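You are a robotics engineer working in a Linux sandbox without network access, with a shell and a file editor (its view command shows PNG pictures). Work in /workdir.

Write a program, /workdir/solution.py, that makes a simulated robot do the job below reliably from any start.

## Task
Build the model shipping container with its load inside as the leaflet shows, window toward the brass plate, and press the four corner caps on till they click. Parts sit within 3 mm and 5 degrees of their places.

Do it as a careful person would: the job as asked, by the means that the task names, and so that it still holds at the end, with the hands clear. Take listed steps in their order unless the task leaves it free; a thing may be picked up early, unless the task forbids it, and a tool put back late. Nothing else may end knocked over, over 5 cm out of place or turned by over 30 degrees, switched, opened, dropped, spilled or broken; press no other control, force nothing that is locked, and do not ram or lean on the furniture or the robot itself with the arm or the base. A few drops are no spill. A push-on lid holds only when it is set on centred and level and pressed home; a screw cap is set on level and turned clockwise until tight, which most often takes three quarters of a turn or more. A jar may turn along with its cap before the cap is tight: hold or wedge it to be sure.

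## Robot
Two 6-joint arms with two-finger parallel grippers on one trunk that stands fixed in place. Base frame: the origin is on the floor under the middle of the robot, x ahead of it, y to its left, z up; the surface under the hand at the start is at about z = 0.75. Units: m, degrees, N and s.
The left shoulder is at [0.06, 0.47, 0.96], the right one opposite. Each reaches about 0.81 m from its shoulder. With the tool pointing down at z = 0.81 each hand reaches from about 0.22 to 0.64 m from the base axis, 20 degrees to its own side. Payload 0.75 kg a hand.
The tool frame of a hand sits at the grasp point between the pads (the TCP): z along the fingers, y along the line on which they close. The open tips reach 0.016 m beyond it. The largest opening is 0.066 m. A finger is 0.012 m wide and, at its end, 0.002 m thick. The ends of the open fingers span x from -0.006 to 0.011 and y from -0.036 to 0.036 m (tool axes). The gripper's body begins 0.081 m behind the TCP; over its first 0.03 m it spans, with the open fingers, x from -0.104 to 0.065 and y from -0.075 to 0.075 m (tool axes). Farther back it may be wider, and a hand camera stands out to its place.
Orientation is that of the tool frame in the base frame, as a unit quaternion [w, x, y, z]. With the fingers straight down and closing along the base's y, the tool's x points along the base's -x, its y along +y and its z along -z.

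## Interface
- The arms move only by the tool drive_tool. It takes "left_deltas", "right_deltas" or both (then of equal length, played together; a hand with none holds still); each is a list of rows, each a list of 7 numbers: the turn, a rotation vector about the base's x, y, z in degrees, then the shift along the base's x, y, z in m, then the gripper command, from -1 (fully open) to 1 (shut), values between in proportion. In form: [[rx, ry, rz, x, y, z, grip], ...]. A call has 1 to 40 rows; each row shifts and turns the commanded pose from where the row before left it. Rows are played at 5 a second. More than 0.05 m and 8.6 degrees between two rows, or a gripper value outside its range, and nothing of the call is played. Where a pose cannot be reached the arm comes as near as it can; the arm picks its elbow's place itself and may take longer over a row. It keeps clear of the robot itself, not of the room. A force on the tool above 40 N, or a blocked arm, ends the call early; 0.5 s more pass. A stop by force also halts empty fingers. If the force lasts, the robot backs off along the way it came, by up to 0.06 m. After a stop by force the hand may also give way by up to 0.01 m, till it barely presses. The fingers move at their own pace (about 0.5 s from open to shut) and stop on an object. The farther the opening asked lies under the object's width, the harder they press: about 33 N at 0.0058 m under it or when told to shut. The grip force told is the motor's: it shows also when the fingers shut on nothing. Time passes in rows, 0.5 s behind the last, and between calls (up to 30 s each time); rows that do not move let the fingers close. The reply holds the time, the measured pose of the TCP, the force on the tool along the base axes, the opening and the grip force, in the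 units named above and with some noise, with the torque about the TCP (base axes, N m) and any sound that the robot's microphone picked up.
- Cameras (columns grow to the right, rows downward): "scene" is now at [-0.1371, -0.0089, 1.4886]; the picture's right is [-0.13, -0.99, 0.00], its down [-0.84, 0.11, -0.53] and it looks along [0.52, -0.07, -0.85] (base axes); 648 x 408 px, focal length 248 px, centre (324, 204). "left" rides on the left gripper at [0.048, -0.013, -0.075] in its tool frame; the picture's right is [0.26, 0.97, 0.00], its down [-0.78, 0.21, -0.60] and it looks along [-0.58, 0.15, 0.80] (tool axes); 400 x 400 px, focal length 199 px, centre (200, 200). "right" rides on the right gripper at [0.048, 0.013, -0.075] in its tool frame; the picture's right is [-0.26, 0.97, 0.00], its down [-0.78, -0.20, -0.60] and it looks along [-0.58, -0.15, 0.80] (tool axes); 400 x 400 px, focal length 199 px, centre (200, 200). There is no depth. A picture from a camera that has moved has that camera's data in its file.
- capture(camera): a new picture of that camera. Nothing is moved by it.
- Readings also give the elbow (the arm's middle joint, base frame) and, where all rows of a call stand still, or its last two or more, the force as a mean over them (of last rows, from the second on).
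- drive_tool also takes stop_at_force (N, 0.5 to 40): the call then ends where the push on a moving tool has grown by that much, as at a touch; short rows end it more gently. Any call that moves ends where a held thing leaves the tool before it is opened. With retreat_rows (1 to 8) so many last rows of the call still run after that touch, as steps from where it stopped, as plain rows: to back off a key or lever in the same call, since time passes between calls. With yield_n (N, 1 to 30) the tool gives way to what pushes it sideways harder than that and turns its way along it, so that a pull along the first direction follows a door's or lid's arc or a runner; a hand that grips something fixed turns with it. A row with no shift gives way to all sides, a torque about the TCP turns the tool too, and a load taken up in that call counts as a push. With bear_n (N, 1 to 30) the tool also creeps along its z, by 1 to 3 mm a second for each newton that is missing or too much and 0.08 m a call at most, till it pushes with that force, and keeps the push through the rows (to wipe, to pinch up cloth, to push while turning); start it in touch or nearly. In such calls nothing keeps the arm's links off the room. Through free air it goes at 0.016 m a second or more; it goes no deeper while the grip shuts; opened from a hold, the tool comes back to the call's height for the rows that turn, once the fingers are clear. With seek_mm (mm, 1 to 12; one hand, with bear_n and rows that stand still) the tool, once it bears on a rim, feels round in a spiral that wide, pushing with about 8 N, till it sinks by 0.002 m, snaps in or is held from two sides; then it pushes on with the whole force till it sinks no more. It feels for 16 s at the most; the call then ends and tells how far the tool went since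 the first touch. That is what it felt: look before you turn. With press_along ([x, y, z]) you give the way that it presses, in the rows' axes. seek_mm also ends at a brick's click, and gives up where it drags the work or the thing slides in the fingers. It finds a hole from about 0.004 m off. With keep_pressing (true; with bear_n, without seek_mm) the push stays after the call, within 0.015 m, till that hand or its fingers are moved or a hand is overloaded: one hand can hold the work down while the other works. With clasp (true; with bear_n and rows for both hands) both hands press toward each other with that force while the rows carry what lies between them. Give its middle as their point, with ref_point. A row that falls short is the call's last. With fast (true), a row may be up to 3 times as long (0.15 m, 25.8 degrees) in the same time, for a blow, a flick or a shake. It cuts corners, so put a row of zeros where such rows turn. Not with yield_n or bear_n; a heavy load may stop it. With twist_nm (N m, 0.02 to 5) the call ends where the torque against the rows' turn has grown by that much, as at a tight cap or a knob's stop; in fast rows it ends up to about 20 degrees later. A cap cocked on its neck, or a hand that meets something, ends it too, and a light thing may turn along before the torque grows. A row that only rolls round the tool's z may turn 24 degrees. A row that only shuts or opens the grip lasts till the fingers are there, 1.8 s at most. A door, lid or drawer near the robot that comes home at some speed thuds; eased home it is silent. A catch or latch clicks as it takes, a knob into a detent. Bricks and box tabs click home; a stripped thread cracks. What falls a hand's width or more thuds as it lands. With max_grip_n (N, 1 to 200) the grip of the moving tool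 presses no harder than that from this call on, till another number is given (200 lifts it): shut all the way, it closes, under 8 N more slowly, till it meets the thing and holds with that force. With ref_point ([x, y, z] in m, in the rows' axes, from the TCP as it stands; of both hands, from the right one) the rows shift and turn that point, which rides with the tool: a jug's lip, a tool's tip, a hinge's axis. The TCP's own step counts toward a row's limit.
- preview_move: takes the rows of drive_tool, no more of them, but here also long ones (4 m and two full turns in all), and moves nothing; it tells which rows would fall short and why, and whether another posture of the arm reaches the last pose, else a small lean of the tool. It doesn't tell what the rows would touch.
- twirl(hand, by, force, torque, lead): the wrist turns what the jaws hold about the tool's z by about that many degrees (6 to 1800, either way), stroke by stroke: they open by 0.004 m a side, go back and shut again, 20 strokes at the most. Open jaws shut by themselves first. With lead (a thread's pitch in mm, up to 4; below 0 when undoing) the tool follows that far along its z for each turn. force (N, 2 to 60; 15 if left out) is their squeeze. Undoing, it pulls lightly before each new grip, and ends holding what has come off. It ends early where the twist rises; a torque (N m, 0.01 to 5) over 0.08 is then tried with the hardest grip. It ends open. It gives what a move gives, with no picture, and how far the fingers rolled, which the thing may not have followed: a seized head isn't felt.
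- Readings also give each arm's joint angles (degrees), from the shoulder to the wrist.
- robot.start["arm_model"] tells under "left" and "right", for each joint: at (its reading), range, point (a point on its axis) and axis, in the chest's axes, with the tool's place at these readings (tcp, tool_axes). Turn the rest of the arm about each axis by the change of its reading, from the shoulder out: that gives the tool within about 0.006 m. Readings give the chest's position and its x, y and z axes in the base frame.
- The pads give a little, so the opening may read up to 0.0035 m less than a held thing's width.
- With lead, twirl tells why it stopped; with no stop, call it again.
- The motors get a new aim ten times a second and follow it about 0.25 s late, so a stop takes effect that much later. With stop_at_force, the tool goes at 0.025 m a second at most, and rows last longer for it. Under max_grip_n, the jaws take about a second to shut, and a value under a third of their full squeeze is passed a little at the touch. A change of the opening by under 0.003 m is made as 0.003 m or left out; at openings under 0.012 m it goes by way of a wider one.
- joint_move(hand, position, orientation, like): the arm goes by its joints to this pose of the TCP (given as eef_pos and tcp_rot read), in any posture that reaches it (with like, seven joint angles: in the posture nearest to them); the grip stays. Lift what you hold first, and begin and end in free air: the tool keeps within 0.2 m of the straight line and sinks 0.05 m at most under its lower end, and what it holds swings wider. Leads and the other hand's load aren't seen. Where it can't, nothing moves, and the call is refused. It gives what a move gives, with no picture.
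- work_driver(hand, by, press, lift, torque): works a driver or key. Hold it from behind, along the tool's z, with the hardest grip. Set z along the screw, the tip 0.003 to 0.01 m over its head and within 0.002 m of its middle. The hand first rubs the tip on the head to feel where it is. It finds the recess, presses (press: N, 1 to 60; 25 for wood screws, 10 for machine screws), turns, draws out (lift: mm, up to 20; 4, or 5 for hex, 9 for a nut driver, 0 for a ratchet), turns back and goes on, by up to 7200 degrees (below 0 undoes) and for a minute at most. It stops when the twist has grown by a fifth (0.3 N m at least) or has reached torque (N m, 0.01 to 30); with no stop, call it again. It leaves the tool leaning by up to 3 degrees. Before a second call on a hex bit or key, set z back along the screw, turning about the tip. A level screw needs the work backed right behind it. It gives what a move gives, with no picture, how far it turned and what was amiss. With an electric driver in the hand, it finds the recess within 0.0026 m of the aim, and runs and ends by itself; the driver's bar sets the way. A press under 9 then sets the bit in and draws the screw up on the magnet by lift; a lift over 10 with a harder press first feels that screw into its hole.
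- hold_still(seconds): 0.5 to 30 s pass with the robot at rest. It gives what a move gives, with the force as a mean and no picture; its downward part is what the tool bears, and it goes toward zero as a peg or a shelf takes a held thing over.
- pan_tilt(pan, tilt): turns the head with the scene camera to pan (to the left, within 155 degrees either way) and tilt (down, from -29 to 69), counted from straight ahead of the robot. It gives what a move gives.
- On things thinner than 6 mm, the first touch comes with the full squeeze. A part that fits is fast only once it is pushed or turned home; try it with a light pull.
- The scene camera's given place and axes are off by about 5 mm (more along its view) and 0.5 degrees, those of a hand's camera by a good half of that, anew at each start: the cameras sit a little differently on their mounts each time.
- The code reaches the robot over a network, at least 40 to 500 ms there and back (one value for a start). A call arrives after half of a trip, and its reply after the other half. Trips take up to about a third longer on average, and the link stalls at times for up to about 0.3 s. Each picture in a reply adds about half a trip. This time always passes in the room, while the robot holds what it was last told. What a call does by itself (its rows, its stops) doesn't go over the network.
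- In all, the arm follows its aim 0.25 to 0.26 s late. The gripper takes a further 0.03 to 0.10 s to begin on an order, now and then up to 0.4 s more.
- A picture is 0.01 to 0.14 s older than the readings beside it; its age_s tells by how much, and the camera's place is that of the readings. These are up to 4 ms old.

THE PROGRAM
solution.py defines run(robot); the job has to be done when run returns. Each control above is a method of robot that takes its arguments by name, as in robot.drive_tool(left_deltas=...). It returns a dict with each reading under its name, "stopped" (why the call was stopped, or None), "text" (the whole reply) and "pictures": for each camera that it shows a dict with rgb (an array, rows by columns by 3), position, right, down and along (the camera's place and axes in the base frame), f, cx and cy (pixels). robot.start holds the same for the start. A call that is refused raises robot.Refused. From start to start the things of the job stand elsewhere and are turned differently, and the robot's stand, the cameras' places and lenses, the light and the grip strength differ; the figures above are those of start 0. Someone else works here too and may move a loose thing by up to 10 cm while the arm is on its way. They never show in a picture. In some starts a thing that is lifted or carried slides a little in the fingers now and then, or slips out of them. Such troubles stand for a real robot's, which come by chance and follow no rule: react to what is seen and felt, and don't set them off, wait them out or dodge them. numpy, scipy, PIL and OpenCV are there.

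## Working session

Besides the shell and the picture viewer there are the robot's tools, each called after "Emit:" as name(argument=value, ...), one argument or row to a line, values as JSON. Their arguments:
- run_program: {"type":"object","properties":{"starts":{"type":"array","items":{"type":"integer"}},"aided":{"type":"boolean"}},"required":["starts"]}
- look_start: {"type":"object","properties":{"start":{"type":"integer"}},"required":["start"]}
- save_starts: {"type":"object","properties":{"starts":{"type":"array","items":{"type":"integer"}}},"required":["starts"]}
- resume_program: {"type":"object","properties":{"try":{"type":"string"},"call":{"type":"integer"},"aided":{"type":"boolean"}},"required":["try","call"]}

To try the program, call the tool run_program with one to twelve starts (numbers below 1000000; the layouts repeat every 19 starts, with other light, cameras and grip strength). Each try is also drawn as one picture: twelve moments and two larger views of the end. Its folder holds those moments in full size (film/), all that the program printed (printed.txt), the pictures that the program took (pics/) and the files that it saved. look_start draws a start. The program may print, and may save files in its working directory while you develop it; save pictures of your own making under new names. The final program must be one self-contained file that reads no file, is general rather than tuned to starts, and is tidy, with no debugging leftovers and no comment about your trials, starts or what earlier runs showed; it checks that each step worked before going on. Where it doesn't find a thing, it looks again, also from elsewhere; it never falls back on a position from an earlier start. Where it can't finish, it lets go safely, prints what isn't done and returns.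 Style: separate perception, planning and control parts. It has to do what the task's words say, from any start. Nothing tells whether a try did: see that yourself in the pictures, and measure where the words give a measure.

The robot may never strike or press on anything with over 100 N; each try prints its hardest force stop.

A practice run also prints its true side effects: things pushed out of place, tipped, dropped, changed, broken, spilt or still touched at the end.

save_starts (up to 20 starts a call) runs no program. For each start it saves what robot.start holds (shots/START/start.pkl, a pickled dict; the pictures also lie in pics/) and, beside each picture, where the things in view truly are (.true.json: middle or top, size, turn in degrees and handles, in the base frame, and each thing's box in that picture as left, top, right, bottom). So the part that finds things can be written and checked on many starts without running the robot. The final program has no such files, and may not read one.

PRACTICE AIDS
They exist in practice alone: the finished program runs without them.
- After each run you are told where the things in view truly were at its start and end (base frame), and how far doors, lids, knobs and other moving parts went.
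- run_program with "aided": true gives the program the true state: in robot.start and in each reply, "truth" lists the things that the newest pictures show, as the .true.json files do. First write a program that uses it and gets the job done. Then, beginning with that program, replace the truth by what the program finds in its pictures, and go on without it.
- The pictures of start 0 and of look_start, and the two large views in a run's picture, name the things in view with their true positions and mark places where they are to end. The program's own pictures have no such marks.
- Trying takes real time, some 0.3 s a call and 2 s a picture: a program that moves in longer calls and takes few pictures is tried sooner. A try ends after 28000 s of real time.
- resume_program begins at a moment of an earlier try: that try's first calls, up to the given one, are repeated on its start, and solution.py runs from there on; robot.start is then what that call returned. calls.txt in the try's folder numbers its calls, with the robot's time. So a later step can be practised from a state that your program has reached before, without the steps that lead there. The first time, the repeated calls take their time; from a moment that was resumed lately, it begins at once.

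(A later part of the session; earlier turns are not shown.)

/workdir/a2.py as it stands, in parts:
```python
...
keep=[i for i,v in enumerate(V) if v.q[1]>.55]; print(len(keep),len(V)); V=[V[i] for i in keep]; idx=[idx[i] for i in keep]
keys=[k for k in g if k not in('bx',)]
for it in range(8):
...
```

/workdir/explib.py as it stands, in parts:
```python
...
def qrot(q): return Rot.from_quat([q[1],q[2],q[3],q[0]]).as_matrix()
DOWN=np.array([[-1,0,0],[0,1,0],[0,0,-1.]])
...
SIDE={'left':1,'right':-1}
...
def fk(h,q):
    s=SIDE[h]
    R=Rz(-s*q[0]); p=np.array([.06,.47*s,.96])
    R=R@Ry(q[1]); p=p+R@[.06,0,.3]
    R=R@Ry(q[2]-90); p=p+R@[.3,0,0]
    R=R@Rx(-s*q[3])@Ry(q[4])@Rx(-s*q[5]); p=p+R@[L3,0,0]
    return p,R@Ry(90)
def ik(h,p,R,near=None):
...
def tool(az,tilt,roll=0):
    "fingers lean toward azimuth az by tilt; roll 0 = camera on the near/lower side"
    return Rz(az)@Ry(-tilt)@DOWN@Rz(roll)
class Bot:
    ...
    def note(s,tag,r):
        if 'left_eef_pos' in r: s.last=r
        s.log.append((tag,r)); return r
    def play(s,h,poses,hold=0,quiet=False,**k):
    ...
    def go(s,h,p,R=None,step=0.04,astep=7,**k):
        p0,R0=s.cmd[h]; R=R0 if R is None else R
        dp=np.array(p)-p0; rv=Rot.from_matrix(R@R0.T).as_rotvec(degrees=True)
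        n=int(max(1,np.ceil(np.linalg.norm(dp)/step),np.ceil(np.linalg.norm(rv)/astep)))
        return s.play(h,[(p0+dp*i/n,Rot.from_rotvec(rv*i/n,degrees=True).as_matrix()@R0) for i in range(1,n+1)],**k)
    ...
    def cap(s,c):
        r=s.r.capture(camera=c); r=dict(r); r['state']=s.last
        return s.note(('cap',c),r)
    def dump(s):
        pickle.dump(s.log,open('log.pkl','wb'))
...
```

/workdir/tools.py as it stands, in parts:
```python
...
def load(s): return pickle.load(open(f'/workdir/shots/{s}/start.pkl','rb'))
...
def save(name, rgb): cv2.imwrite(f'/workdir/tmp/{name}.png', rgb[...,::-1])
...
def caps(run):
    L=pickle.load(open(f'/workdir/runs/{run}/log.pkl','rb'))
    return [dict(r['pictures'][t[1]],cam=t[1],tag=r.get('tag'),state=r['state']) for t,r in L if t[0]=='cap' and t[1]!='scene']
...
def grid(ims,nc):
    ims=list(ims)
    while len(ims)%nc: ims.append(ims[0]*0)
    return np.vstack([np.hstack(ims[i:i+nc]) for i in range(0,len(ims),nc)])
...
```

```bash
cd /workdir; export OMP_NUM_THREADS=1; sed -i "s/keys=\[k for k in g if k not in('bx',)\]/keys=[k for k in g if k not in('rx',)]/" a2.py; (python3 a2.py 2.2 | tail -1 ; ) & (python3 a2.py 1.5| tail -1); wait; python3 a2.py 1.0 | tail -1
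cat > a3.py <<'E'
from explib import *
np.set_printoptions(suppress=True,linewidth=200)
D=pickle.load(open('tmp/poses.pkl','rb'))
for k,h,R0,p0,R,p,st,q in D[:14]+D[24:36]:
    Rt=qrot(st[h+'_tcp_rot']); pt=np.array(st[h+'_eef_pos']); dR=R@R0.T
    tcp=p+dR@(pt-p0)
    e=Rot.from_matrix(dR).as_rotvec(degrees=True)
    qa=ik(h,pt,Rt); qb=ik(h,tcp,dR@Rt)
    print(k,h[0],np.round(np.delete(st[h+'_joint angles'],2)),np.round((tcp-pt)*1000,1),np.round(e,1),np.round(Rt.T@e,1),None if qa is None or qb is None else np.round(qb-qa,1))
E
python3 a3.py
```

```text
13 56
{'bx': 134.59, 'by': 65.48, 'bz': 11.96, 'fx': 121.67, 'fy': 51.83, 'fz': 21.7, 'ph': 25.81, 'pp': 63.96, 'pz': 16.9, 'py': 0.02, 'rx': 113.0, 'ry': 42.99, 'rh': 2.85, 'rz': 106.52} [-0.1295 -0.1135 -0.0005  0.0002] [1.04794444e+03 7.79068994e-01 1.48578549e-01]
{'bx': 134.43, 'by': 65.29, 'bz': 12.66, 'fx': 121.7, 'fy': 51.88, 'fz': 21.99, 'ph': 25.78, 'pp': 63.98, 'pz': 17.2, 'py': 0.01, 'rx': 113.0, 'ry': 43.0, 'rh': 2.85, 'rz': 106.8} [-1.086e-01 -1.215e-01 -1.000e-04  5.000e-04] [1.05282143e+03 8.59354200e-01 1.57123733e-01]
0 r [  74.   38.   71.  -55.   71. -148.] [-2.7 13.   5. ] [-3.1 -3.1  4.1] [-2.5  2.7 -4.7] [ 1.3  1.3 -1.6 -3.5  0.1 -3. ]
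1 r [ 36.  46.  38.  -0.  88. 127.] [ 0.   5.4 -3.6] [-3.1 -2.3  3.7] [-2.  -2.6 -4.2] [ 1.6  1.1 -1.2 -3.5  0.1 -2.5]
2 r [46. 41. 55.  2. 78. 48.] [-1.6  3.  -3.5] [-2.5 -2.9  4.5] [ 2.1 -2.5 -4.8] [ 1.6  0.2  0.3 -3.5 -0.7 -2.5]
3 r [ 32.  -9. 142. 103.  20. -53.] [-6.7  9.6 -5.2] [-3.6 -3.4  5.3] [ 0.4  1.8 -7. ] [ 2.   1.  -0.6 -1.6 -0.7 -4.5]
4 r [ 61.  10. 114. -49.  32.  86.] [-3.5 10.9 -0.2] [-3.  -3.5  5.3] [-0.6 -1.9 -6.7] [ 1.7  1.  -0.4 -4.7 -0.1 -1.2]
5 r [ 58.  32.  61. -10.  70.  56.] [-1.8  5.5 -2.4] [-2.7 -3.7  4. ] [ 1.5 -2.8 -5.2] [ 1.7  0.7 -0.2 -3.9 -0.4 -2.2]
6 r [ 22.  -3. 120.   4.  44.  15.] [ 0.1  1.8 -2.6] [-3.8 -2.   5.5] [ 2.1 -0.8 -6.6] [ 1.8  0.3  0.3 -4.  -0.8 -2. ]
7 r [ 78.   5. 118. -50.  61.  12.] [ 0.6 11.2  4.6] [-2.6 -2.9  5. ] [ 3.2 -1.3 -5.3] [ 1.4  0.9 -0.6 -3.7  0.1 -2.3]
8 r [  24.    4.  115.   29.   39. -126.] [-1.   4.1 -5. ] [-3.5 -3.1  5.1] [-1.   1.6 -6.7] [ 1.7  0.5 -0.1 -3.7 -1.2 -2.4]
9 r [ 38.  40.  57.  22.  72. -21.] [-3.2  2.2 -7.9] [-2.4 -3.9  4.3] [ 3.1  1.1 -5.3] [ 1.6 -0.1  1.  -3.7 -1.5 -2.9]
10 r [ 31.  20.  90.  22.  50. -39.] [-2.7  3.3 -7. ] [-3.2 -3.5  4.8] [ 2.   1.5 -6.3] [ 1.6  0.3  0.4 -3.7 -1.4 -2.6]
11 r [ 14.  10. 112.  63.  45. 124.] [-5.9  8.1 -7.9] [-3.5 -3.4  4.8] [-0.7 -2.1 -6.4] [ 1.8  0.4 -0.1 -2.6 -1.1 -3.6]
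12 r [23. 46. 56. 47. 66. 90.] [-6.7  7.6 -9.9] [-2.9 -3.8  3.9] [ 0.6 -2.9 -5.4] [ 1.7  0.2  0.1 -3.3 -0.8 -3. ]
13 r [ 30.  35.  68.  28.  65. -90.] [-2.3  3.4 -8.3] [-2.8 -3.5  4.4] [-0.1  3.1 -5.5] [ 1.5  0.4 -0.  -3.6 -1.  -2.8]
56 l [  63.   55.   32.  -28.   77. -166.] [-3.7 -4.2 -0.1] [ 1.8 -0.8 -2. ] [0.8 0.1 2.7] [ 0.8  1.3 -2.3 -0.9  1.3 -2.3]
57 l [  53.   27.   75.  -19.   54. -159.] [-2.6 -4.4 -0.9] [ 1.5 -0.9 -2.5] [0.3 0.2 3.1] [ 0.7  0.4 -0.4 -0.8  0.1 -2. ]
58 l [ 35.  21. 100.  45.  25. 119.] [-7.1 -5.  -1.5] [ 1.6 -1.9 -2.8] [-0.2 -0.5  3.7] [ 1.1 -0.2  0.4 -1.5 -0.4 -1.6]
59 l [ 41.  38.  60.  20.  69. -87.] [ 1.5 -2.8 -1.5] [ 0.5 -1.6 -2.7] [-0.   0.7  3.1] [ 0.4  0.8 -1.3 -0.9  0.3 -2.2]
60 l [ 55.  19.  88. -10.  44. 117.] [-4.8  0.1 -2.6] [ 1.6 -1.8 -2.5] [ 0.4 -0.7  3.4] [ 0.9 -0.4  1.2 -2.  -0.8 -1.1]
61 l [  27.   25.   86.   37.   62. -125.] [ 0.3 -3.7 -1.4] [ 0.6 -1.6 -2.8] [0.8 0.5 3.2] [ 0.6  0.7 -1.1 -1.1  0.4 -1.9]
62 l [ 17.  27.  87.  60.  60. 109.] [-7.9 -4.  -2.3] [ 1.2 -2.1 -2.5] [-0.1 -1.2  3.3] [ 0.9 -0.6  0.9 -1.1 -0.4 -2.4]
63 l [ 56.  48.  45. -12.  79. -29.] [ 2.8 -0.7  0.8] [ 1.  -1.1 -2.5] [-1.1  0.2  2.7] [ 0.2  0.3 -0.5 -1.1 -0.1 -2.3]
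64 l [ 45.  28.  80.  24.  48. -37.] [ 0.7 -0.5 -1.9] [ 0.9 -2.1 -2.6] [-0.6  0.4  3.4] [ 0.3  0.3 -0.2 -1.1 -0.2 -2.4]
65 l [ 70.  12. 108. -45.  36.  21.] [ 1.8 -2.9  2.5] [ 1.2 -2.  -2.5] [-0.8 -0.7  3.3] [ 0.2  0.1 -0.2 -1.8 -0.3 -1.7]
66 l [ 47.  59.  24.  13.  80. 128.] [-5.3 -0.4 -2.3] [ 1.  -1.5 -2.3] [ 0.3 -1.   2.7] [ 0.7 -1.8  3.7 -1.2 -1.7 -2.2]
67 l [54. 23. 95.  1. 16. 39.] [-1.3 -0.2 -2.2] [ 1.5 -2.2 -2.3] [-0.1 -0.1  3.5] [ 0.2  0.1  0.4 -1.3 -0.5 -2.1]Traceback (most recent call last):
  File "/workdir/a2.py", line 29, in <module>
    full=np.linalg.solve(H,b); dx=np.linalg.solve(H[:-4,:-4],b[:-4])
    r = gufunc(a, b, signature=signature)
    raise LinAlgError("Singular matrix")
numpy.linalg.LinAlgError: Singular matrix
```

```bash
cd /workdir; cat > a4.py <<'E'
from explib import *
from scipy.optimize import least_squares
np.set_printoptions(suppress=True,linewidth=200,precision=2)
D=pickle.load(open('tmp/poses.pkl','rb'))
L=pickle.load(open('runs/005_start13/log.pkl','rb'))
cmd=[];last={}
for t,r in L:
    if t[0]=='go': last[t[1]]=t[2:]
    if t[0]=='cap' and t[1]!='scene': cmd.append(last[t[1]])
def camR(h):
    s=SIDE[h]; return Rot.from_matrix(np.array([[.2563*s,.9666,0],[-.776,.2058*s,-.596],[-.576,.1528*s,.803]]).T).as_matrix()
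CP={h:np.array([.0483,-.013*SIDE[h],-.0746]) for h in SIDE}
def grav(h,q):
    def U(q):
        p,R=fk(h,q); w=p-.2*R[:,2]; e=.3*np.cos(np.radians(q[1]))-.06*np.sin(np.radians(q[1]))
        return 9.81*(1.0*(p-.12*R[:,2]-.01*R[:,0])[2]+.6*w[2]+1.0*e)
    return np.array([-(U(q+d*.01)-U(q-d*.01))/np.radians(.02) for d in np.eye(6)])
rec=[]
for k,h,R0,p0,R,p,st,qq in D:
    if k in (30,35,38,84,47,44,45): continue
    Rt=R0@camR(h).T; pt=np.array(st[h+'_eef_pos']); q=ik(h,pt,Rt); qc=ik(h,*cmd[k])
    if q is None or qc is None: continue
    rec.append((h,q,np.clip((qc-q-[0,-.6,0,0,0,0])/.3,-1,1),grav(h,q),R,p,k))
def res(x,use,show=False):
    out=[]; G=Rot.from_rotvec([0,0,x[2]],degrees=True).as_matrix(); c=np.array([.492,-.058,.75])
    for h,q,sg,tau,R,p,k in rec:
        a=x[3:].reshape(2,-1)[int(h=='left')]
        pt,Rt=fk(h,q+a[:6]+use[0]*a[12:18]*tau+use[1]*a[18:24]*sg+use[2]*a[24:30]*np.tanh(tau/.02)+use[3]*(a[30:36]*np.sin(np.radians(q))+a[36:42]*np.cos(np.radians(q))))
        pc=pt+Rt@(CP[h]+a[6:9]/1000); Rc=Rt@Rot.from_rotvec(a[9:12],degrees=True).as_matrix()@camR(h)
        R=G@R; p=G@(p-c)+c+[x[0]/1000,x[1]/1000,0]
        t=(c+[0,0,.02]-p)@R
        out.append(np.r_[(pc+Rc@t-p-R@t)*1000,Rot.from_matrix(Rc@R.T).as_rotvec(degrees=True)*3])
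    out=np.array(out)
    if show: return out/[1,1,1,3,3,3]
    return np.r_[out.ravel(),x[:3]*[1,1,1],x[3:]*.1]
for use in ([0,0,0,0],[1,0,0,0],[1,1,0,0],[1,1,1,0],[1,1,1,1]):
    s=least_squares(res,np.zeros(3+84),args=(use,),max_nfev=5); r=res(s.x,use,True)
    print(use,'rms',r.std(0),s.x[:3])
    for a in s.x[3:].reshape(2,-1): print('  ',*[b for b in a.reshape(-1,6) if abs(b).max()>1e-3])
E
time python3 a4.py
```

```text
[0, 0, 0, 0] rms [0.27 0.28 0.35 0.11 0.15 0.11] [1.25 0.52 0.24]
   [ 1.32  0.49 -0.6  -3.42 -0.21 -2.24] [ 1.4  -1.31  3.28  0.1   0.09 -0.82]
   [ 0.41  0.13 -0.28 -1.21  0.11 -2.46] [-0.16  3.55  1.7  -0.12 -0.16 -0.5 ]
[1, 0, 0, 0] rms [0.26 0.26 0.34 0.11 0.14 0.09] [1.46 0.61 0.25]
   [ 1.31  0.55 -0.29 -3.42 -0.17 -2.25] [ 1.43 -1.32  3.29  0.1   0.08 -0.82] [ 0.   -0.   -0.09  0.05  0.01 -0.25]
   [ 0.39  0.14 -0.14 -1.19  0.13 -2.45] [-0.17  3.54  2.06 -0.12 -0.17 -0.49] [ 0.   -0.   -0.03  0.19  0.12 -0.09]
[1, 1, 0, 0] rms [0.26 0.23 0.32 0.11 0.13 0.09] [1.43 0.59 0.25]
   [ 1.32  0.57 -0.35 -3.42 -0.17 -2.25] [ 1.43 -1.31  3.29  0.1   0.08 -0.82] [ 0.   -0.   -0.07  0.01  0.05 -0.24] [-0.01 -0.01 -0.   -0.02  0.03  0.02]
   [ 0.4   0.22 -0.18 -1.2   0.12 -2.42] [-0.21  3.49  1.97 -0.13 -0.16 -0.47] [-0.   -0.01 -0.03  0.15  0.11  0.22] [-0.02 -0.01 -0.01 -0.02 -0.02  0.02]
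[1, 1, 1, 0] rms [0.25 0.23 0.32 0.12 0.13 0.09] [1.46 0.59 0.25]
   [ 1.32  0.29 -0.19 -3.42 -0.17 -2.25] [ 1.43 -1.3   3.28  0.1   0.08 -0.83] [-0.   -0.   -0.06  0.05  0.11  0.85] [-0.01 -0.01 -0.   -0.02  0.03  0.03] [-0.    0.29 -0.19 -0.01 -0.02 -0.06]
   [ 0.39  0.11 -0.09 -1.2   0.13 -2.42] [-0.21  3.49  1.97 -0.13 -0.16 -0.47] [ 0.   -0.01 -0.03  0.11  0.15 -0.43] [-0.02 -0.01 -0.01 -0.02 -0.02  0.02] [-0.    0.11 -0.09  0.01 -0.02  0.03]
[1, 1, 1, 1] rms [0.22 0.21 0.29 0.11 0.13 0.09] [1.66 0.46 0.25]
   [ 0.95  0.27 -0.43 -3.33 -0.43 -2.24] [ 1.41 -1.27  3.09  0.1   0.08 -0.85] [-0.   -0.08  0.08 -0.19 -0.02  0.75] [-0.02 -0.01 -0.01 -0.02  0.01  0.  ] [ 0.    0.27 -0.43 -0.01  0.   -0.05] [ 0.22  0.74 -0.25 -0.16  0.17  0.01] [ 0.3   0.51 -0.03 -0.12  0.21  0.  ]
   [ 0.59 -0.08  0.26 -1.22  0.31 -2.42] [-0.13  3.47  1.54 -0.13 -0.16 -0.47] [-0.    0.22 -0.28  0.03  0.25 -0.55] [-0.01 -0.02 -0.   -0.01 -0.03 -0.03] [ 0.   -0.08  0.26  0.01  0.01  0.04] [-0.23 -2.09  0.38 -0.07 -0.12 -0.03] [-0.05 -0.88  0.03  0.03 -0.22  0.05]
real	0m22.193s
user	0m24.177s
sys	0m0.086s
```

```bash
cd /workdir
cat explib.py > solution.py; cat >> solution.py <<'E'
def quat(R):
    x,y,z,w=Rot.from_matrix(R).as_quat(); return [float(w),float(x),float(y),float(z)]
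OFF={'right':np.array([1.32,.49,-.6,-3.42,-.21,-2.9]),'left':np.array([.41,.13,-.28,-1.21,.11,-2.0])}
def run(robot):
    b=Bot(robot); t0=time.time()
    def jm(h,p,R):
        c=b.last['clock']
        r=b.note(('go',h,np.array(p),R),robot.joint_move(hand=h,position=list(map(float,p)),orientation=quat(R))); b.cmd[h]=(np.array(p),R)
        print('jm',r['clock']-c,np.round(b.q(h)-ik(h,p,R),2),time.time()-t0)
    def true(h,p,R): return fk(h,ik(h,p,R)-OFF[h])
    jm('left',[.3,.35,1.0],DOWN)
    h='right'
    p=np.array([0.45,-0.10,0.95]); R=tool(40,20,0); jm(h,p,R)
    print(robot.preview_move(right_deltas=[[0,0,0,0.01,0,0,-1]])['text'])
    q0=ik(h,p,R); b.note(('mark','ramp'),{})
    for a in list(np.arange(0,2.01,.125))+list(np.arange(1.875,-2.01,-.125))+list(np.arange(-1.875,.01,.125)):
        b.play(h,[fk(h,q0+a*np.array([.4,1,-.8,.5,.5,.5]))],quiet=True)
    b.note(('mark','end'),{}); print('ramp',time.time()-t0,b.last['clock'])
    b.go(h,[.3,-.2,.88],tool(90,50,0))
    for g in (-1,-.5,0,.5,.8,1):
        b.grip[h]=g; b.go(h,b.cmd[h][0],tool(90,10,0),hold=2,quiet=True); r=b.cap(h); r['tag']='own'; print(g,b.last['right_gripper_width'])
    b.grip[h]=-1
    jm(h,[.3,-.16,.89],tool(90,65,0))
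    for roll in (0,45,90,180,-90):
        jm('left',[.30,.0,.90],tool(-90,0,roll)); r=b.cap(h); r['tag']='side'
    jm('left',[.3,.35,1.0],DOWN); r=b.cap(h)
    print('pics',time.time()-t0,b.last['clock'])
    b.grip[h]=1
    jm(h,*true(h,[.40,-.10,.85],tool(40,15,0)))
    b.go(h,*true(h,[.40,-.10,.772],tool(40,15,0)),step=.01)
    for x in np.arange(.405,.45,.005):
        b.go(h,*true(h,[x,-.10,.772],tool(40,15,0)),step=.01)
    b.cap(h)
    b.go(h,*true(h,[.40,-.10,.80],tool(40,15,0)),step=.01)
    b.dump()
E
```

```text
(no output)
```

Emit:
run_program(
  starts=[13],
)

```text
start 13: the program ran to its end; ended at 95 s after 107 calls; force stops 0; side effects: none; picture: runs/006_start13/film.png
truly, at the start (base frame, m): model plinth middle [0.492, -0.058, 0.811], turned -93.0 degrees; model pallet middle [0.33, 0.322, 0.768], turned -113.0 degrees; model pallet middle [0.325, 0.206, 0.769], turned 64.0 degrees; model pallet middle [0.337, -0.313, 0.77], turned -70.0 degrees; model fruit bin middle [0.306, 0.111, 0.772], turned 126.0 degrees; model fruit bin middle [0.438, -0.346, 0.778], turned -90.0 degrees; model marble block middle [0.43, -0.433, 0.785], turned 83.0 degrees; model drum middle [0.373, -0.172, 0.768], turned 3.0 degrees; corner post middle [0.466, 0.343, 0.804], turned -93.0 degrees; corner post middle [0.508, -0.45, 0.804], turned -90.0 degrees; corner post middle [0.463, 0.29, 0.804], turned -93.0 degrees; corner post middle [0.508, -0.38, 0.804], turned -90.0 degrees; long ribbed wall middle [0.608, -0.35, 0.796], turned -90.0 degrees; short ribbed wall middle [0.456, 0.156, 0.796], turned -93.0 degrees; door panel middle [0.508, -0.275, 0.796], turned -90.0 degrees; window panel middle [0.558, -0.35, 0.796], turned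 -90.0 degrees
truly, at the end (base frame, m): model plinth middle [0.493, -0.06, 0.811], turned -92.0 degrees; model pallet middle [0.33, 0.322, 0.768], turned -113.0 degrees; model pallet middle [0.325, 0.206, 0.769], turned 64.0 degrees; model pallet middle [0.337, -0.313, 0.77], turned -70.0 degrees; model fruit bin middle [0.306, 0.111, 0.772], turned 126.0 degrees; model fruit bin middle [0.438, -0.346, 0.778], turned -90.0 degrees; model marble block middle [0.43, -0.433, 0.785], turned 83.0 degrees; model drum middle [0.373, -0.172, 0.768], turned 3.0 degrees; corner post middle [0.466, 0.343, 0.804], turned -93.0 degrees; corner post middle [0.508, -0.45, 0.804], turned -90.0 degrees; corner post middle [0.463, 0.29, 0.804], turned -93.0 degrees; corner post middle [0.508, -0.38, 0.804], turned -90.0 degrees; long ribbed wall middle [0.608, -0.35, 0.796], turned -90.0 degrees; short ribbed wall middle [0.456, 0.156, 0.796], turned -93.0 degrees; window panel middle [0.558, -0.35, 0.796], turned -90.0 degrees; container roof middle [0.611, 0.233, 0.773], turned -1.0 degrees
jm 1.7 [ 0.13  0.91 -0.02  0.1   0.2  -0.07] 1.3696210384368896
jm 1.5000000000000002 [-0.    0.47  0.04  0.14  0.23  0.13] 2.623694658279419
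every row is in reach
ramp 54.83944892883301 53.8
go right [ 0.3  -0.2   0.88] err [ 0.2  0.5 -2.4] [-0.7 -0.   0.1] None [0.5, 0.6, 0.6] 0.066 []
-1 0.066
-0.5 0.0499
0 0.0331
0.5 0.017
0.8 0.006
1 0.0
jm 2.8000000000000114 [ 3.9000e-01  2.0000e-01 -1.2000e-01 -1.7972e+02 -1.0890e+02  1.7963e+02] 71.0570650100708
jm 1.7999999999999972 [ 0.05  0.4   0.98  0.1  -0.18 -0.05] 73.76809239387512
jm 1.5 [ 0.05  0.4   0.88  0.1  -0.18  0.15] 76.39892816543579
jm 1.3999999999999915 [ 0.05  0.5   0.68  0.1  -0.18  0.15] 78.34004616737366
jm 4.300000000000011 [ 0.05  0.7   0.48  0.   -0.18 -0.45] 82.9125623703003
jm 2.0 [ 0.05  0.8   0.48  0.1  -0.18 -0.15] 86.49759602546692
jm 1.8999999999999915 [ 0.03  1.11 -0.22  0.3   0.3  -0.17] 89.09115815162659
pics 89.91700005531311 80.8
jm 2.799999999999997 [-0.05  0.35  0.92 -0.57 -0.28  0.23] 93.63028621673584
go right [ 0.4013 -0.1059  0.773 ] err [-1.9 -0.9 -3. ] [-0.1  0.4  0.1] None [0.8, 0.4, 1.5] 0.0 []
go right [ 0.4063 -0.1059  0.7731] err [-7.2 -1.2 -4.1] [-0.3  0.6  0.3] None [-5.8, -3.9, 7.2] 0.0 []
go right [ 0.4113 -0.1059  0.7731] err [-10.8   0.1  -4.3] [-0.6  1.   0.7] None [-9.9, -6.5, 11.5] 0.0 []
go right [ 0.4163 -0.1058  0.7731] err [-12.2   2.3  -4.1] [-0.6  1.1  0.8] None [-9.2, -6.7, 10.6] 0.0 []
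go right [ 0.4212 -0.1058  0.7732] err [-13.7   3.5  -3.9] [-0.5  1.   0.8] None [-8.7, -4.7, 8.2] 0.0 []
go right [ 0.4262 -0.1058  0.7732] err [-16.5   5.   -4.1] [-0.6  1.1  0.7] None [-11.4, -6.8, 11.2] 0.0 []
go right [ 0.4312 -0.1057  0.7732] err [-18.8   7.2  -4.2] [-0.6  1.2  1. ] None [-12.4, -6.8, 13.2] 0.0 []
go right [ 0.4362 -0.1057  0.7733] err [-20.8   9.2  -4.3] [-0.6  1.3  1.1] None [-12.5, -4.6, 10.3] 0.0 []
go right [ 0.4412 -0.1057  0.7733] err [-22.6  11.7  -4.3] [-0.5  1.4  1.1] None [-12.5, -5.1, 10.6] 0.0 []
go right [ 0.4462 -0.1056  0.7733] err [-26.2  12.4  -4.3] [-0.7  1.7  1.1] None [-16.6, -6.9, 11.7] 0.0 []
go right [ 0.4008 -0.1055  0.8009] err [ -2.7  -5.8 -17.8] [-1.4  1.4 -0.2] None [2.5, 3.6, -0.9] 0.0 []
```

```bash
cd /workdir; cat > a5.py <<'E'
from explib import *; from tools import *
np.set_printoptions(suppress=True,linewidth=200,precision=2)
L=pickle.load(open('runs/006_start13/log.pkl','rb'))
i=[k for k,(t,r) in enumerate(L) if t[0]=='mark']
h='right'
for n,(t,r) in enumerate(L[i[0]+1:i[1]]):
    q=ik(h,np.array(r[h+'_eef_pos']),qrot(r[h+'_tcp_rot'])); qc=ik(h,t[2],t[3])
    if n==0: q0=q
    if n<50 and n%1==0: print(n,q-q0,q-qc,r[h+'_contact_force'])
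for t,r in L[-14:]:
    if t[0]=='go': print(r['clock'],r[h+'_eef_pos'],np.delete(r[h+'_joint angles'],2)-ik(h,t[2],t[3]))
C=caps('006_start13')
save('a',grid([gam(c['rgb'],.5) for c in C[:12]],4))
print(len(C))
E
python3 a5.py
```

```text
0 [0. 0. 0. 0. 0. 0.] [-0.01  0.31  0.22  0.19  0.05  0.18] [0.5, 0.2, 1.3]
1 [-0.01 -0.01  0.02  0.   -0.01 -0.01] [-0.07  0.17  0.34  0.13 -0.03  0.11] [0.5, 0.2, 1.0]
2 [-0.04  0.05 -0.04  0.07  0.1  -0.07] [-0.14  0.1   0.38  0.13  0.02 -0.01] [-0.5, -0.2, 1.7]
3 [-0.03  0.07  0.14  0.03 -0.21 -0.14] [-0.18 -0.    0.66  0.03 -0.35 -0.15] [0.6, 0.1, 1.3]
4 [ 0.16  0.63  0.09 -0.04  0.42  0.11] [-0.04  0.43  0.71 -0.1   0.22  0.05] [-3.2, -3.3, -0.2]
5 [ 0.2   0.71  0.09 -0.03  0.46  0.3 ] [-0.05  0.39  0.81 -0.15  0.19  0.17] [-3.0, -3.0, 0.1]
6 [ 0.24  0.89 -0.14 -0.04  0.51  0.34] [-0.07  0.44  0.68 -0.23  0.18  0.14] [-3.6, -2.5, -0.5]
7 [ 0.25  0.93 -0.2  -0.04  0.52  0.35] [-0.11  0.36  0.72 -0.29  0.13  0.09] [-1.8, -1.5, 0.5]
8 [ 0.25  1.04 -0.28  0.04  0.6   0.2 ] [-0.16  0.35  0.74 -0.28  0.15 -0.11] [-3.5, -2.9, 0.5]
9 [ 0.35  1.21 -0.42 -0.    0.58  0.32] [-0.11  0.4   0.7  -0.38  0.06 -0.06] [-3.0, -2.6, 0.0]
10 [ 0.38  1.32 -0.49  0.16  0.59  0.29] [-0.13  0.37  0.73 -0.27  0.01 -0.16] [-2.0, -1.3, -0.2]
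11 [ 0.4   1.32 -0.49  0.16  0.59  0.31] [-0.16  0.25  0.83 -0.34 -0.05 -0.2 ] [-1.6, -1.4, 0.2]
12 [ 0.4   1.36 -0.48  0.77  0.67  0.32] [-0.2   0.16  0.93  0.21 -0.03 -0.25] [-2.2, -2.0, -0.6]
13 [ 0.4   1.39 -0.53  0.77  0.69  0.32] [-0.25  0.07  0.99  0.14 -0.07 -0.31] [-1.3, -1.9, 0.8]
14 [ 0.43  1.64 -0.66  0.75  0.82  0.35] [-0.27  0.19  0.96  0.06 -0.   -0.34] [-3.8, -2.5, 0.6]
15 [ 0.48  1.65 -0.52  0.86  0.62  0.35] [-0.28  0.08  1.2   0.1  -0.27 -0.4 ] [-1.3, -2.0, 0.2]
16 [ 0.6   1.79 -0.59  0.74  0.71  0.52] [-0.21  0.09  1.23 -0.07 -0.24 -0.29] [-2.0, -3.9, -0.3]
17 [ 0.61  1.82 -0.67  0.74  0.75  0.53] [-0.15  0.25  1.05 -0.01 -0.14 -0.22] [-2.6, -2.8, -0.2]
18 [ 0.56  1.83 -0.74  0.94  0.86  0.4 ] [-0.15  0.39  0.88  0.25  0.04 -0.29] [-3.4, -3.2, -0.5]
19 [ 0.58  1.82 -0.73  0.75  0.81  0.5 ] [-0.07  0.5   0.79  0.13  0.04 -0.12] [-1.8, -1.3, -0.5]
20 [ 0.58  1.84 -0.78  0.75  0.85  0.5 ] [-0.02  0.65  0.63  0.19  0.14 -0.06] [-2.6, -2.0, -0.2]
21 [ 0.57  1.88 -0.81  0.76  0.83  0.48] [ 0.01  0.81  0.51  0.26  0.19 -0.02] [-3.1, -1.8, -0.9]
22 [ 0.57  1.88 -0.81  0.76  0.83  0.48] [0.06 0.94 0.41 0.32 0.25 0.04] [-1.7, -1.4, -0.8]
23 [ 0.58  1.87 -0.87  0.24  0.75  0.6 ] [ 0.12  1.05  0.25 -0.14  0.23  0.22] [0.9, 1.3, 0.8]
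24 [ 0.6   1.89 -0.89  0.11  0.8   0.67] [ 0.19  1.2   0.13 -0.21  0.34  0.36] [2.1, 2.0, -0.3]
25 [ 0.41  1.92 -0.64  0.17  0.51  0.47] [ 0.05  1.35  0.28 -0.08  0.12  0.21] [3.2, 3.0, 0.6]
26 [ 0.32  1.87 -0.53  0.33  0.4   0.31] [0.01 1.42 0.29 0.14 0.07 0.12] [1.9, 1.5, -0.2]
27 [ 0.27  1.87 -0.52  0.34  0.39  0.25] [0.01 1.56 0.2  0.22 0.12 0.12] [1.6, 1.3, -0.2]
28 [ 0.28  1.83 -0.37  0.13  0.11  0.21] [ 0.07  1.63  0.25  0.06 -0.1   0.14] [3.5, 3.7, 0.2]
29 [ 0.21  1.84 -0.39  0.21  0.22  0.1 ] [0.05 1.77 0.13 0.21 0.08 0.1 ] [2.3, 3.2, -0.5]
30 [ 0.15  1.8  -0.32  0.23  0.19  0.03] [0.04 1.86 0.1  0.29 0.11 0.09] [4.0, 3.2, 0.3]
31 [ 0.19  1.79 -0.31 -0.03  0.28  0.19] [0.13 1.97 0.01 0.09 0.27 0.31] [3.8, 4.3, -0.6]
32 [ 0.16  1.76 -0.28 -0.02  0.28  0.15] [ 0.15  2.07 -0.06  0.17  0.33  0.33] [3.6, 2.5, 0.1]
33 [-0.03  1.76 -0.31  0.05  0.31 -0.07] [ 0.01  2.19 -0.19  0.3   0.42  0.18] [1.8, 2.1, -1.2]
34 [-0.04  1.47  0.11 -0.22 -0.07 -0.07] [0.05 2.02 0.13 0.09 0.1  0.24] [4.2, 3.8, -0.3]
35 [-0.1   1.35  0.28 -0.35 -0.19 -0.21] [0.05 2.03 0.2  0.02 0.04 0.16] [2.0, 2.2, -0.3]
36 [-0.09  1.39  0.16 -0.36  0.14 -0.21] [ 0.1   2.19 -0.02  0.07  0.43  0.22] [1.5, 1.6, -0.8]
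37 [-0.09  1.3   0.14 -0.37  0.24 -0.21] [ 0.16  2.23 -0.14  0.13  0.6   0.29] [1.8, 2.6, -1.9]
38 [-0.05  0.94  0.46 -0.71 -0.34 -0.05] [ 0.24  2.    0.07 -0.15  0.08  0.51] [4.2, 3.9, -0.7]
39 [-0.05  0.85  0.46 -0.71 -0.25 -0.06] [ 0.29  2.03 -0.02 -0.09  0.24  0.56] [4.4, 3.6, 0.0]
40 [-0.16  0.78  0.55 -0.73 -0.36 -0.11] [ 0.24  2.08 -0.03 -0.05  0.18  0.57] [1.4, 2.3, -1.0]
41 [-0.17  0.74  0.57 -0.72 -0.37 -0.17] [ 0.28  2.17 -0.11  0.03  0.24  0.58] [2.6, 3.4, -0.6]
42 [-0.37  0.58  0.53 -0.58 -0.28 -1.06] [ 0.12  2.13 -0.25  0.23  0.39 -0.26] [3.3, 3.2, -0.4]
43 [-0.45  0.31  1.06 -0.46 -0.69 -1.29] [ 0.09  1.99  0.18  0.41  0.05 -0.42] [3.2, 3.8, 0.2]
44 [-0.53  0.29  1.07 -0.43 -0.68 -1.38] [ 0.06  2.1   0.08  0.5   0.12 -0.45] [3.3, 4.4, -0.7]
45 [-0.62  0.18  1.01 -0.45 -0.62 -1.47] [ 0.02  2.11 -0.07  0.55  0.24 -0.48] [4.0, 4.6, -0.2]
46 [-0.63  0.1   1.07 -0.49 -0.72 -1.5 ] [ 0.06  2.15 -0.11  0.57  0.2  -0.44] [3.1, 3.8, 0.3]
47 [-0.56  0.1   1.06 -0.77 -0.62 -1.31] [ 0.18  2.28 -0.22  0.35  0.37 -0.19] [2.3, 2.1, -0.6]
48 [-0.69 -0.17  1.14 -1.06 -0.65 -1.69] [ 0.1   2.13 -0.24  0.13  0.39 -0.51] [4.0, 3.1, 0.0]
49 [-0.69 -0.2   1.18 -1.06 -0.67 -1.69] [ 0.05  1.98 -0.1   0.07  0.31 -0.57] [3.3, 2.9, -0.4]
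83.6 [0.3972, -0.1102, 0.8436] [-0.05  0.35  0.92 -0.57 -0.28  0.23]
85.8 [0.3994, -0.1068, 0.77] [-0.05  0.32  0.05  0.45 -0.   -0.52]
86.6 [0.3991, -0.1071, 0.769] [ 0.42  0.05  0.9   0.29 -0.26 -0.13]
87.3 [0.4005, -0.1058, 0.7688] [ 0.79 -0.03  0.97  0.33  0.27 -0.15]
88.1 [0.4041, -0.1035, 0.769] [1.14 0.18 0.66 0.39 0.5  0.01]
88.9 [0.4075, -0.1023, 0.7693] [1.29 0.08 0.77 0.45 0.31 0.15]
89.6 [0.4097, -0.1008, 0.7691] [ 1.64 -0.03  0.89  0.32  0.41  0.58]
90.5 [0.4124, -0.0985, 0.769] [ 1.97 -0.05  0.94  0.4   0.5   0.79]
91.3 [0.4154, -0.0965, 0.769] [ 2.3  -0.08  1.    0.38  0.48  0.99]
92.1 [0.4186, -0.094, 0.769] [ 2.53 -0.01  0.89  0.38  0.54  1.18]
92.8 [0.42, -0.0932, 0.769] [ 2.84 -0.16  1.2   0.38  0.59  1.55]
94.7 [0.3981, -0.1113, 0.7831] [-0.25  2.21 -0.11  0.21 -0.02 -0.2 ]
13
```

View /workdir/tmp/a.png

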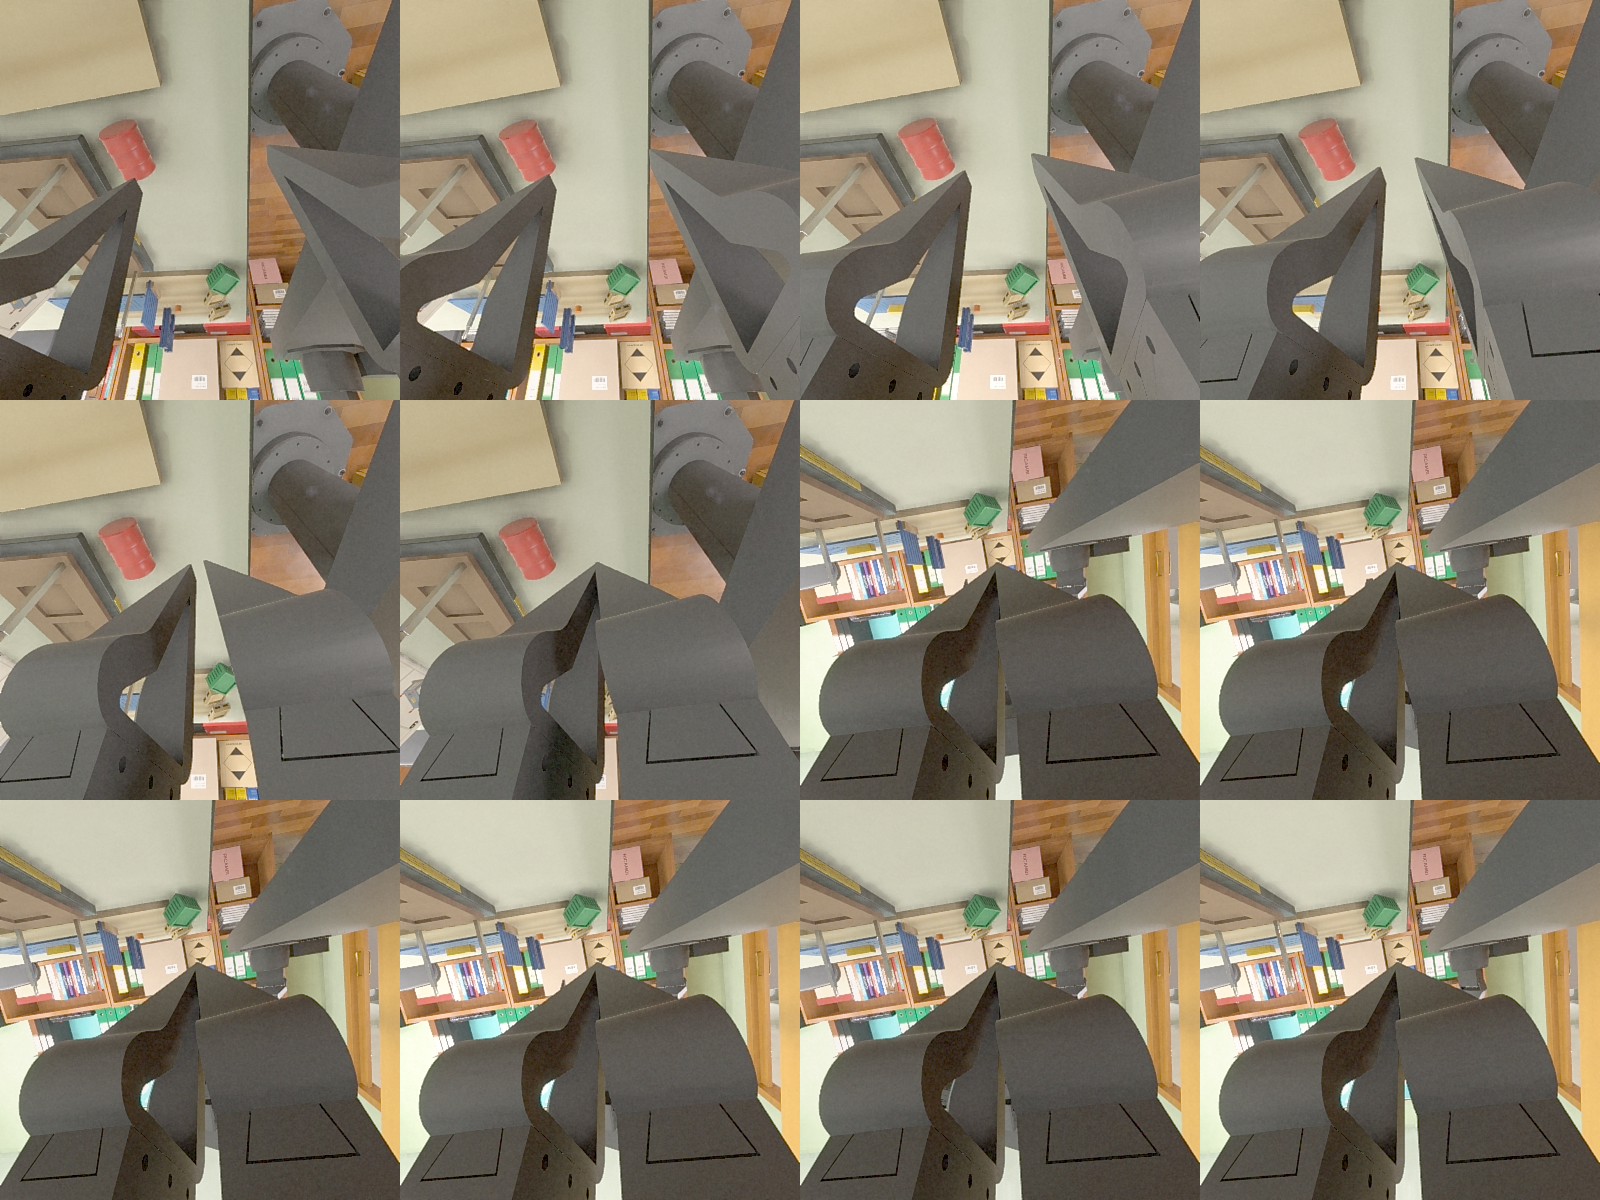

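```bash
cd /workdir; cat > a5.py <<'E'
from explib import *; from tools import *
np.set_printoptions(suppress=True,linewidth=200,precision=2)
L=pickle.load(open('runs/006_start13/log.pkl','rb'))
i=[k for k,(t,r) in enumerate(L) if t[0]=='mark']
h='right'
for n,(t,r) in enumerate(L[i[0]+1:i[1]]):
    q=np.delete(r[h+'_joint angles'],2); qc=ik(h,t[2],t[3]); p,R=np.array(r[h+'_eef_pos']),qrot(r[h+'_tcp_rot'])
    if n==0: q0=q; pz=p; e0=np.array(r[h+'_elbow'])
    if n<46: print(n,np.round(q-q0,1),(p-pz)*1000,(p-t[2])*1000,Rot.from_matrix(R@t[3].T).as_rotvec(degrees=True),(r[h+'_elbow']-e0)*1000)
E
python3 a5.py
```

```text
0 [0. 0. 0. 0. 0. 0.] [0. 0. 0.] [-1.2 -0.5 -4.3] [-0.22  0.58 -0.23] [0. 0. 0.]
1 [ 0.   0.   0.   0.  -0.1  0. ] [ 0.  -0.1  0. ] [-0.91 -1.22 -3.68] [-0.22  0.46 -0.2 ] [0. 0. 0.]
2 [ 0.   0.   0.1  0.  -0.1  0. ] [ 0.  -0.2 -0.3] [-0.63 -1.95 -3.35] [-0.25  0.44 -0.17] [0. 0. 0.]
3 [ 0.   0.1  0.2  0.  -0.4 -0.1] [ 0.1 -0.1 -1.3] [-0.24 -2.47 -3.72] [-0.23  0.21 -0.04] [ 0.   0.  -0.9]
4 [ 0.1  0.6  0.2 -0.1  0.3  0.1] [-2.4 -0.4 -6.9] [-2.44 -3.39 -8.7 ] [-1.01  0.92 -0.07] [ 2.   1.9 -1.9]
5 [ 0.2  0.7  0.1 -0.1  0.3  0.2] [-2.8 -0.2 -7.7] [-2.55 -3.81 -8.87] [-1.03  0.93 -0.18] [ 2.   1.9 -1.9]
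6 [ 0.2  0.9 -0.1  0.   0.3  0.2] [-2.4  0.6 -8. ] [-1.86 -3.63 -8.54] [-1.03  0.81 -0.15] [ 2.2  2.9 -2.9]
7 [ 0.2  0.9 -0.1  0.   0.4  0.2] [-2.3  0.8 -8.1] [-1.46 -4.05 -8.02] [-1.03  0.69 -0.13] [ 2.2  2.9 -2.9]
8 [ 0.2  1.  -0.2  0.   0.4  0.2] [-2.4  1.  -8.7] [-1.26 -4.47 -7.99] [-1.08  0.67  0.01] [ 3.   3.3 -2.9]
9 [ 0.3  1.2 -0.4  0.   0.4  0.3] [-2.5  2.1 -9.4] [-1.06 -3.99 -8.06] [-1.08  0.55  0.04] [ 2.9  3.7 -3.8]
10 [ 0.4  1.3 -0.5  0.   0.5  0.4] [ -2.9   2.8 -10. ] [-1.16 -3.9  -8.03] [-1.01  0.58  0.09] [ 2.9  3.7 -3.8]
11 [ 0.4  1.3 -0.5  0.   0.5  0.4] [ -3.    2.9 -10. ] [-0.95 -4.42 -7.4 ] [-1.01  0.46  0.12] [ 3.1  5.1 -4. ]
12 [ 0.4  1.4 -0.5  0.6  0.6  0.4] [ -4.5   4.  -10.5] [-2.15 -3.93 -7.27] [-0.66  0.85 -0.02] [ 2.9  5.2 -5. ]
13 [ 0.4  1.4 -0.5  0.6  0.6  0.4] [ -4.4   4.1 -10.5] [-1.74 -4.45 -6.64] [-0.66  0.73  0.01] [ 2.9  5.2 -5. ]
14 [ 0.5  1.6 -0.5  0.6  0.6  0.4] [ -4.5   4.3 -12.2] [-1.53 -4.86 -7.71] [-0.84  0.79  0.03] [ 4.   4.9 -5.1]
15 [ 0.5  1.7 -0.6  0.7  0.6  0.5] [ -5.    4.8 -13. ] [-1.72 -4.97 -7.87] [-0.73  0.71  0.08] [ 4.   6.2 -6. ]
16 [ 0.6  1.8 -0.6  0.7  0.6  0.5] [ -5.6   5.4 -13.9] [-2.01 -4.99 -8.14] [-0.87  0.66  0.09] [ 4.   6.2 -6. ]
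17 [ 0.6  1.8 -0.6  0.7  0.6  0.5] [ -5.5   5.6 -13.8] [-2.22 -4.17 -8.67] [-0.87  0.77  0.07] [ 4.   6.2 -6. ]
18 [ 0.6  1.8 -0.7  0.8  0.7  0.5] [ -5.6   5.6 -13.6] [-2.63 -3.56 -9.11] [-0.81  1.04  0.06] [ 4.   6.2 -6. ]
19 [ 0.6  1.8 -0.7  0.7  0.7  0.6] [ -5.3   5.5 -13.5] [-2.64 -3.05 -9.64] [-0.88  1.01  0.01] [ 4.   6.2 -6. ]
20 [ 0.6  1.8 -0.7  0.7  0.7  0.6] [ -5.2   5.6 -13.4] [ -2.85  -2.33 -10.17] [-0.89  1.13 -0.01] [ 4.   6.2 -6. ]
21 [ 0.6  1.8 -0.8  0.7  0.7  0.6] [ -5.    5.6 -13.6] [ -2.95  -1.72 -11.  ] [-0.89  1.25 -0.04] [ 4.   6.2 -6. ]
22 [ 0.6  1.8 -0.8  0.7  0.8  0.6] [ -5.    5.6 -13.6] [ -3.26  -1.1  -11.63] [-0.89  1.37 -0.06] [ 4.   6.2 -6. ]
23 [ 0.6  1.8 -0.8  0.1  0.6  0.6] [ -3.6   5.  -13. ] [ -2.16  -1.09 -11.66] [-1.12  1.04 -0.06] [ 4.   6.2 -6. ]
24 [ 0.6  1.8 -0.8  0.1  0.6  0.6] [ -3.5   4.8 -13.1] [ -2.36  -0.67 -12.39] [-1.23  1.12 -0.1 ] [ 4.   6.2 -6. ]
25 [ 0.4  1.8 -0.5  0.2  0.3  0.3] [ -2.6   3.5 -14.6] [ -1.76  -1.35 -14.52] [-1.23  1.24 -0.13] [ 5.   5.7 -5.9]
26 [ 0.3  1.8 -0.5  0.3  0.3  0.2] [ -2.4   3.1 -14.7] [ -1.86  -1.13 -15.24] [-1.12  1.4  -0.14] [ 5.   5.7 -5.9]
27 [ 0.3  1.8 -0.5  0.3  0.3  0.2] [ -2.1   2.8 -14.8] [ -1.85  -0.81 -15.97] [-1.13  1.51 -0.16] [ 5.   5.7 -5.9]
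28 [ 0.3  1.8 -0.4  0.1  0.1  0.2] [ -1.6   2.6 -15. ] [ -1.64  -0.39 -16.8 ] [-1.17  1.36 -0.08] [ 5.   5.7 -5.9]
29 [ 0.2  1.8 -0.3  0.1  0.1  0.2] [ -1.5   2.1 -15.1] [ -1.84  -0.27 -17.52] [-1.21  1.58 -0.1 ] [ 5.   5.1 -5.9]
30 [ 0.2  1.8 -0.3  0.1  0.1  0.1] [ -1.3   1.6 -15.1] [ -1.93  -0.15 -18.15] [-1.21  1.7  -0.12] [ 5.   5.1 -5.9]
31 [ 0.2  1.7 -0.2  0.   0.1  0.1] [ -1.3   1.1 -15.2] [ -2.21  -0.02 -18.88] [-1.43  1.74 -0.19] [ 5.   5.1 -5.9]
32 [ 0.1  1.7 -0.2 -0.1  0.1  0.1] [ -1.2   0.8 -15.1] [ -2.4   0.3 -19.4] [-1.43  1.86 -0.21] [ 5.   5.1 -5.9]
33 [ 0.   1.7 -0.2 -0.1  0.1  0. ] [ -0.1  -0.3 -14.9] [ -1.58  -0.18 -19.82] [-1.43  1.98 -0.24] [ 5.   5.1 -5.9]
34 [-0.1  1.5  0.1 -0.2 -0.2 -0.1] [  0.1  -1.3 -14.3] [ -1.67  -0.55 -19.85] [-1.44  1.73 -0.2 ] [ 5.   4.1 -4.9]
35 [-0.1  1.4  0.2 -0.4 -0.3 -0.1] [  0.5  -2.2 -14.1] [ -1.55  -0.82 -20.27] [-1.52  1.68 -0.11] [ 3.9  4.1 -5. ]
36 [-0.1  1.4  0.2 -0.5 -0.1 -0.1] [  0.1  -2.6 -14.1] [ -2.23  -0.6  -20.89] [-1.7   1.97 -0.14] [ 3.9  4.1 -5. ]
37 [-0.1  1.3  0.2 -0.5  0.  -0.1] [ -0.1  -2.7 -13.3] [ -2.71  -0.07 -20.72] [-1.7   2.09 -0.17] [ 4.1  3.  -3.9]
38 [-0.1  1.   0.4 -0.7 -0.4 -0.1] [  0.8  -2.7 -11.2] [ -2.08   0.56 -19.24] [-1.46  1.55 -0.2 ] [ 3.   1.8 -2.8]
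39 [-0.1  0.8  0.5 -0.7 -0.4 -0.1] [  0.6  -2.9 -10.4] [ -2.56   0.99 -19.06] [-1.46  1.67 -0.22] [ 3.   1.8 -2.8]
40 [-0.2  0.8  0.5 -0.7 -0.4 -0.2] [  1.3  -3.7 -10.2] [ -2.13   0.81 -19.48] [-1.43  1.7  -0.3 ] [ 3.   1.8 -2.8]
41 [-0.2  0.8  0.5 -0.7 -0.4 -0.2] [  1.3  -3.8 -10. ] [ -2.4    1.34 -19.9 ] [-1.42  1.8  -0.28] [ 3.1  1.2 -3. ]
42 [-0.4  0.6  0.6 -0.7 -0.4 -1. ] [ 2.3 -4.9 -8.3] [ -1.67   0.87 -18.82] [-1.47  1.74  0.29] [ 3.   0.9 -2. ]
43 [-0.4  0.3  1.1 -0.6 -0.8 -1.2] [ 1.8 -5.9 -8.6] [ -2.44   0.51 -19.73] [-1.34  1.79  0.38] [ 2.  -0.1 -1. ]
44 [-0.5  0.3  1.1 -0.6 -0.8 -1.2] [ 2.2 -6.4 -8.5] [ -2.3    0.64 -20.25] [-1.34  1.91  0.36] [ 2.  -0.8 -0.9]
45 [-0.6  0.1  1.1 -0.6 -0.8 -1.4] [ 2.9 -7.  -7.2] [ -1.87   0.67 -19.57] [-1.3   1.92  0.32] [ 2.  -0.8 -0.9]
```

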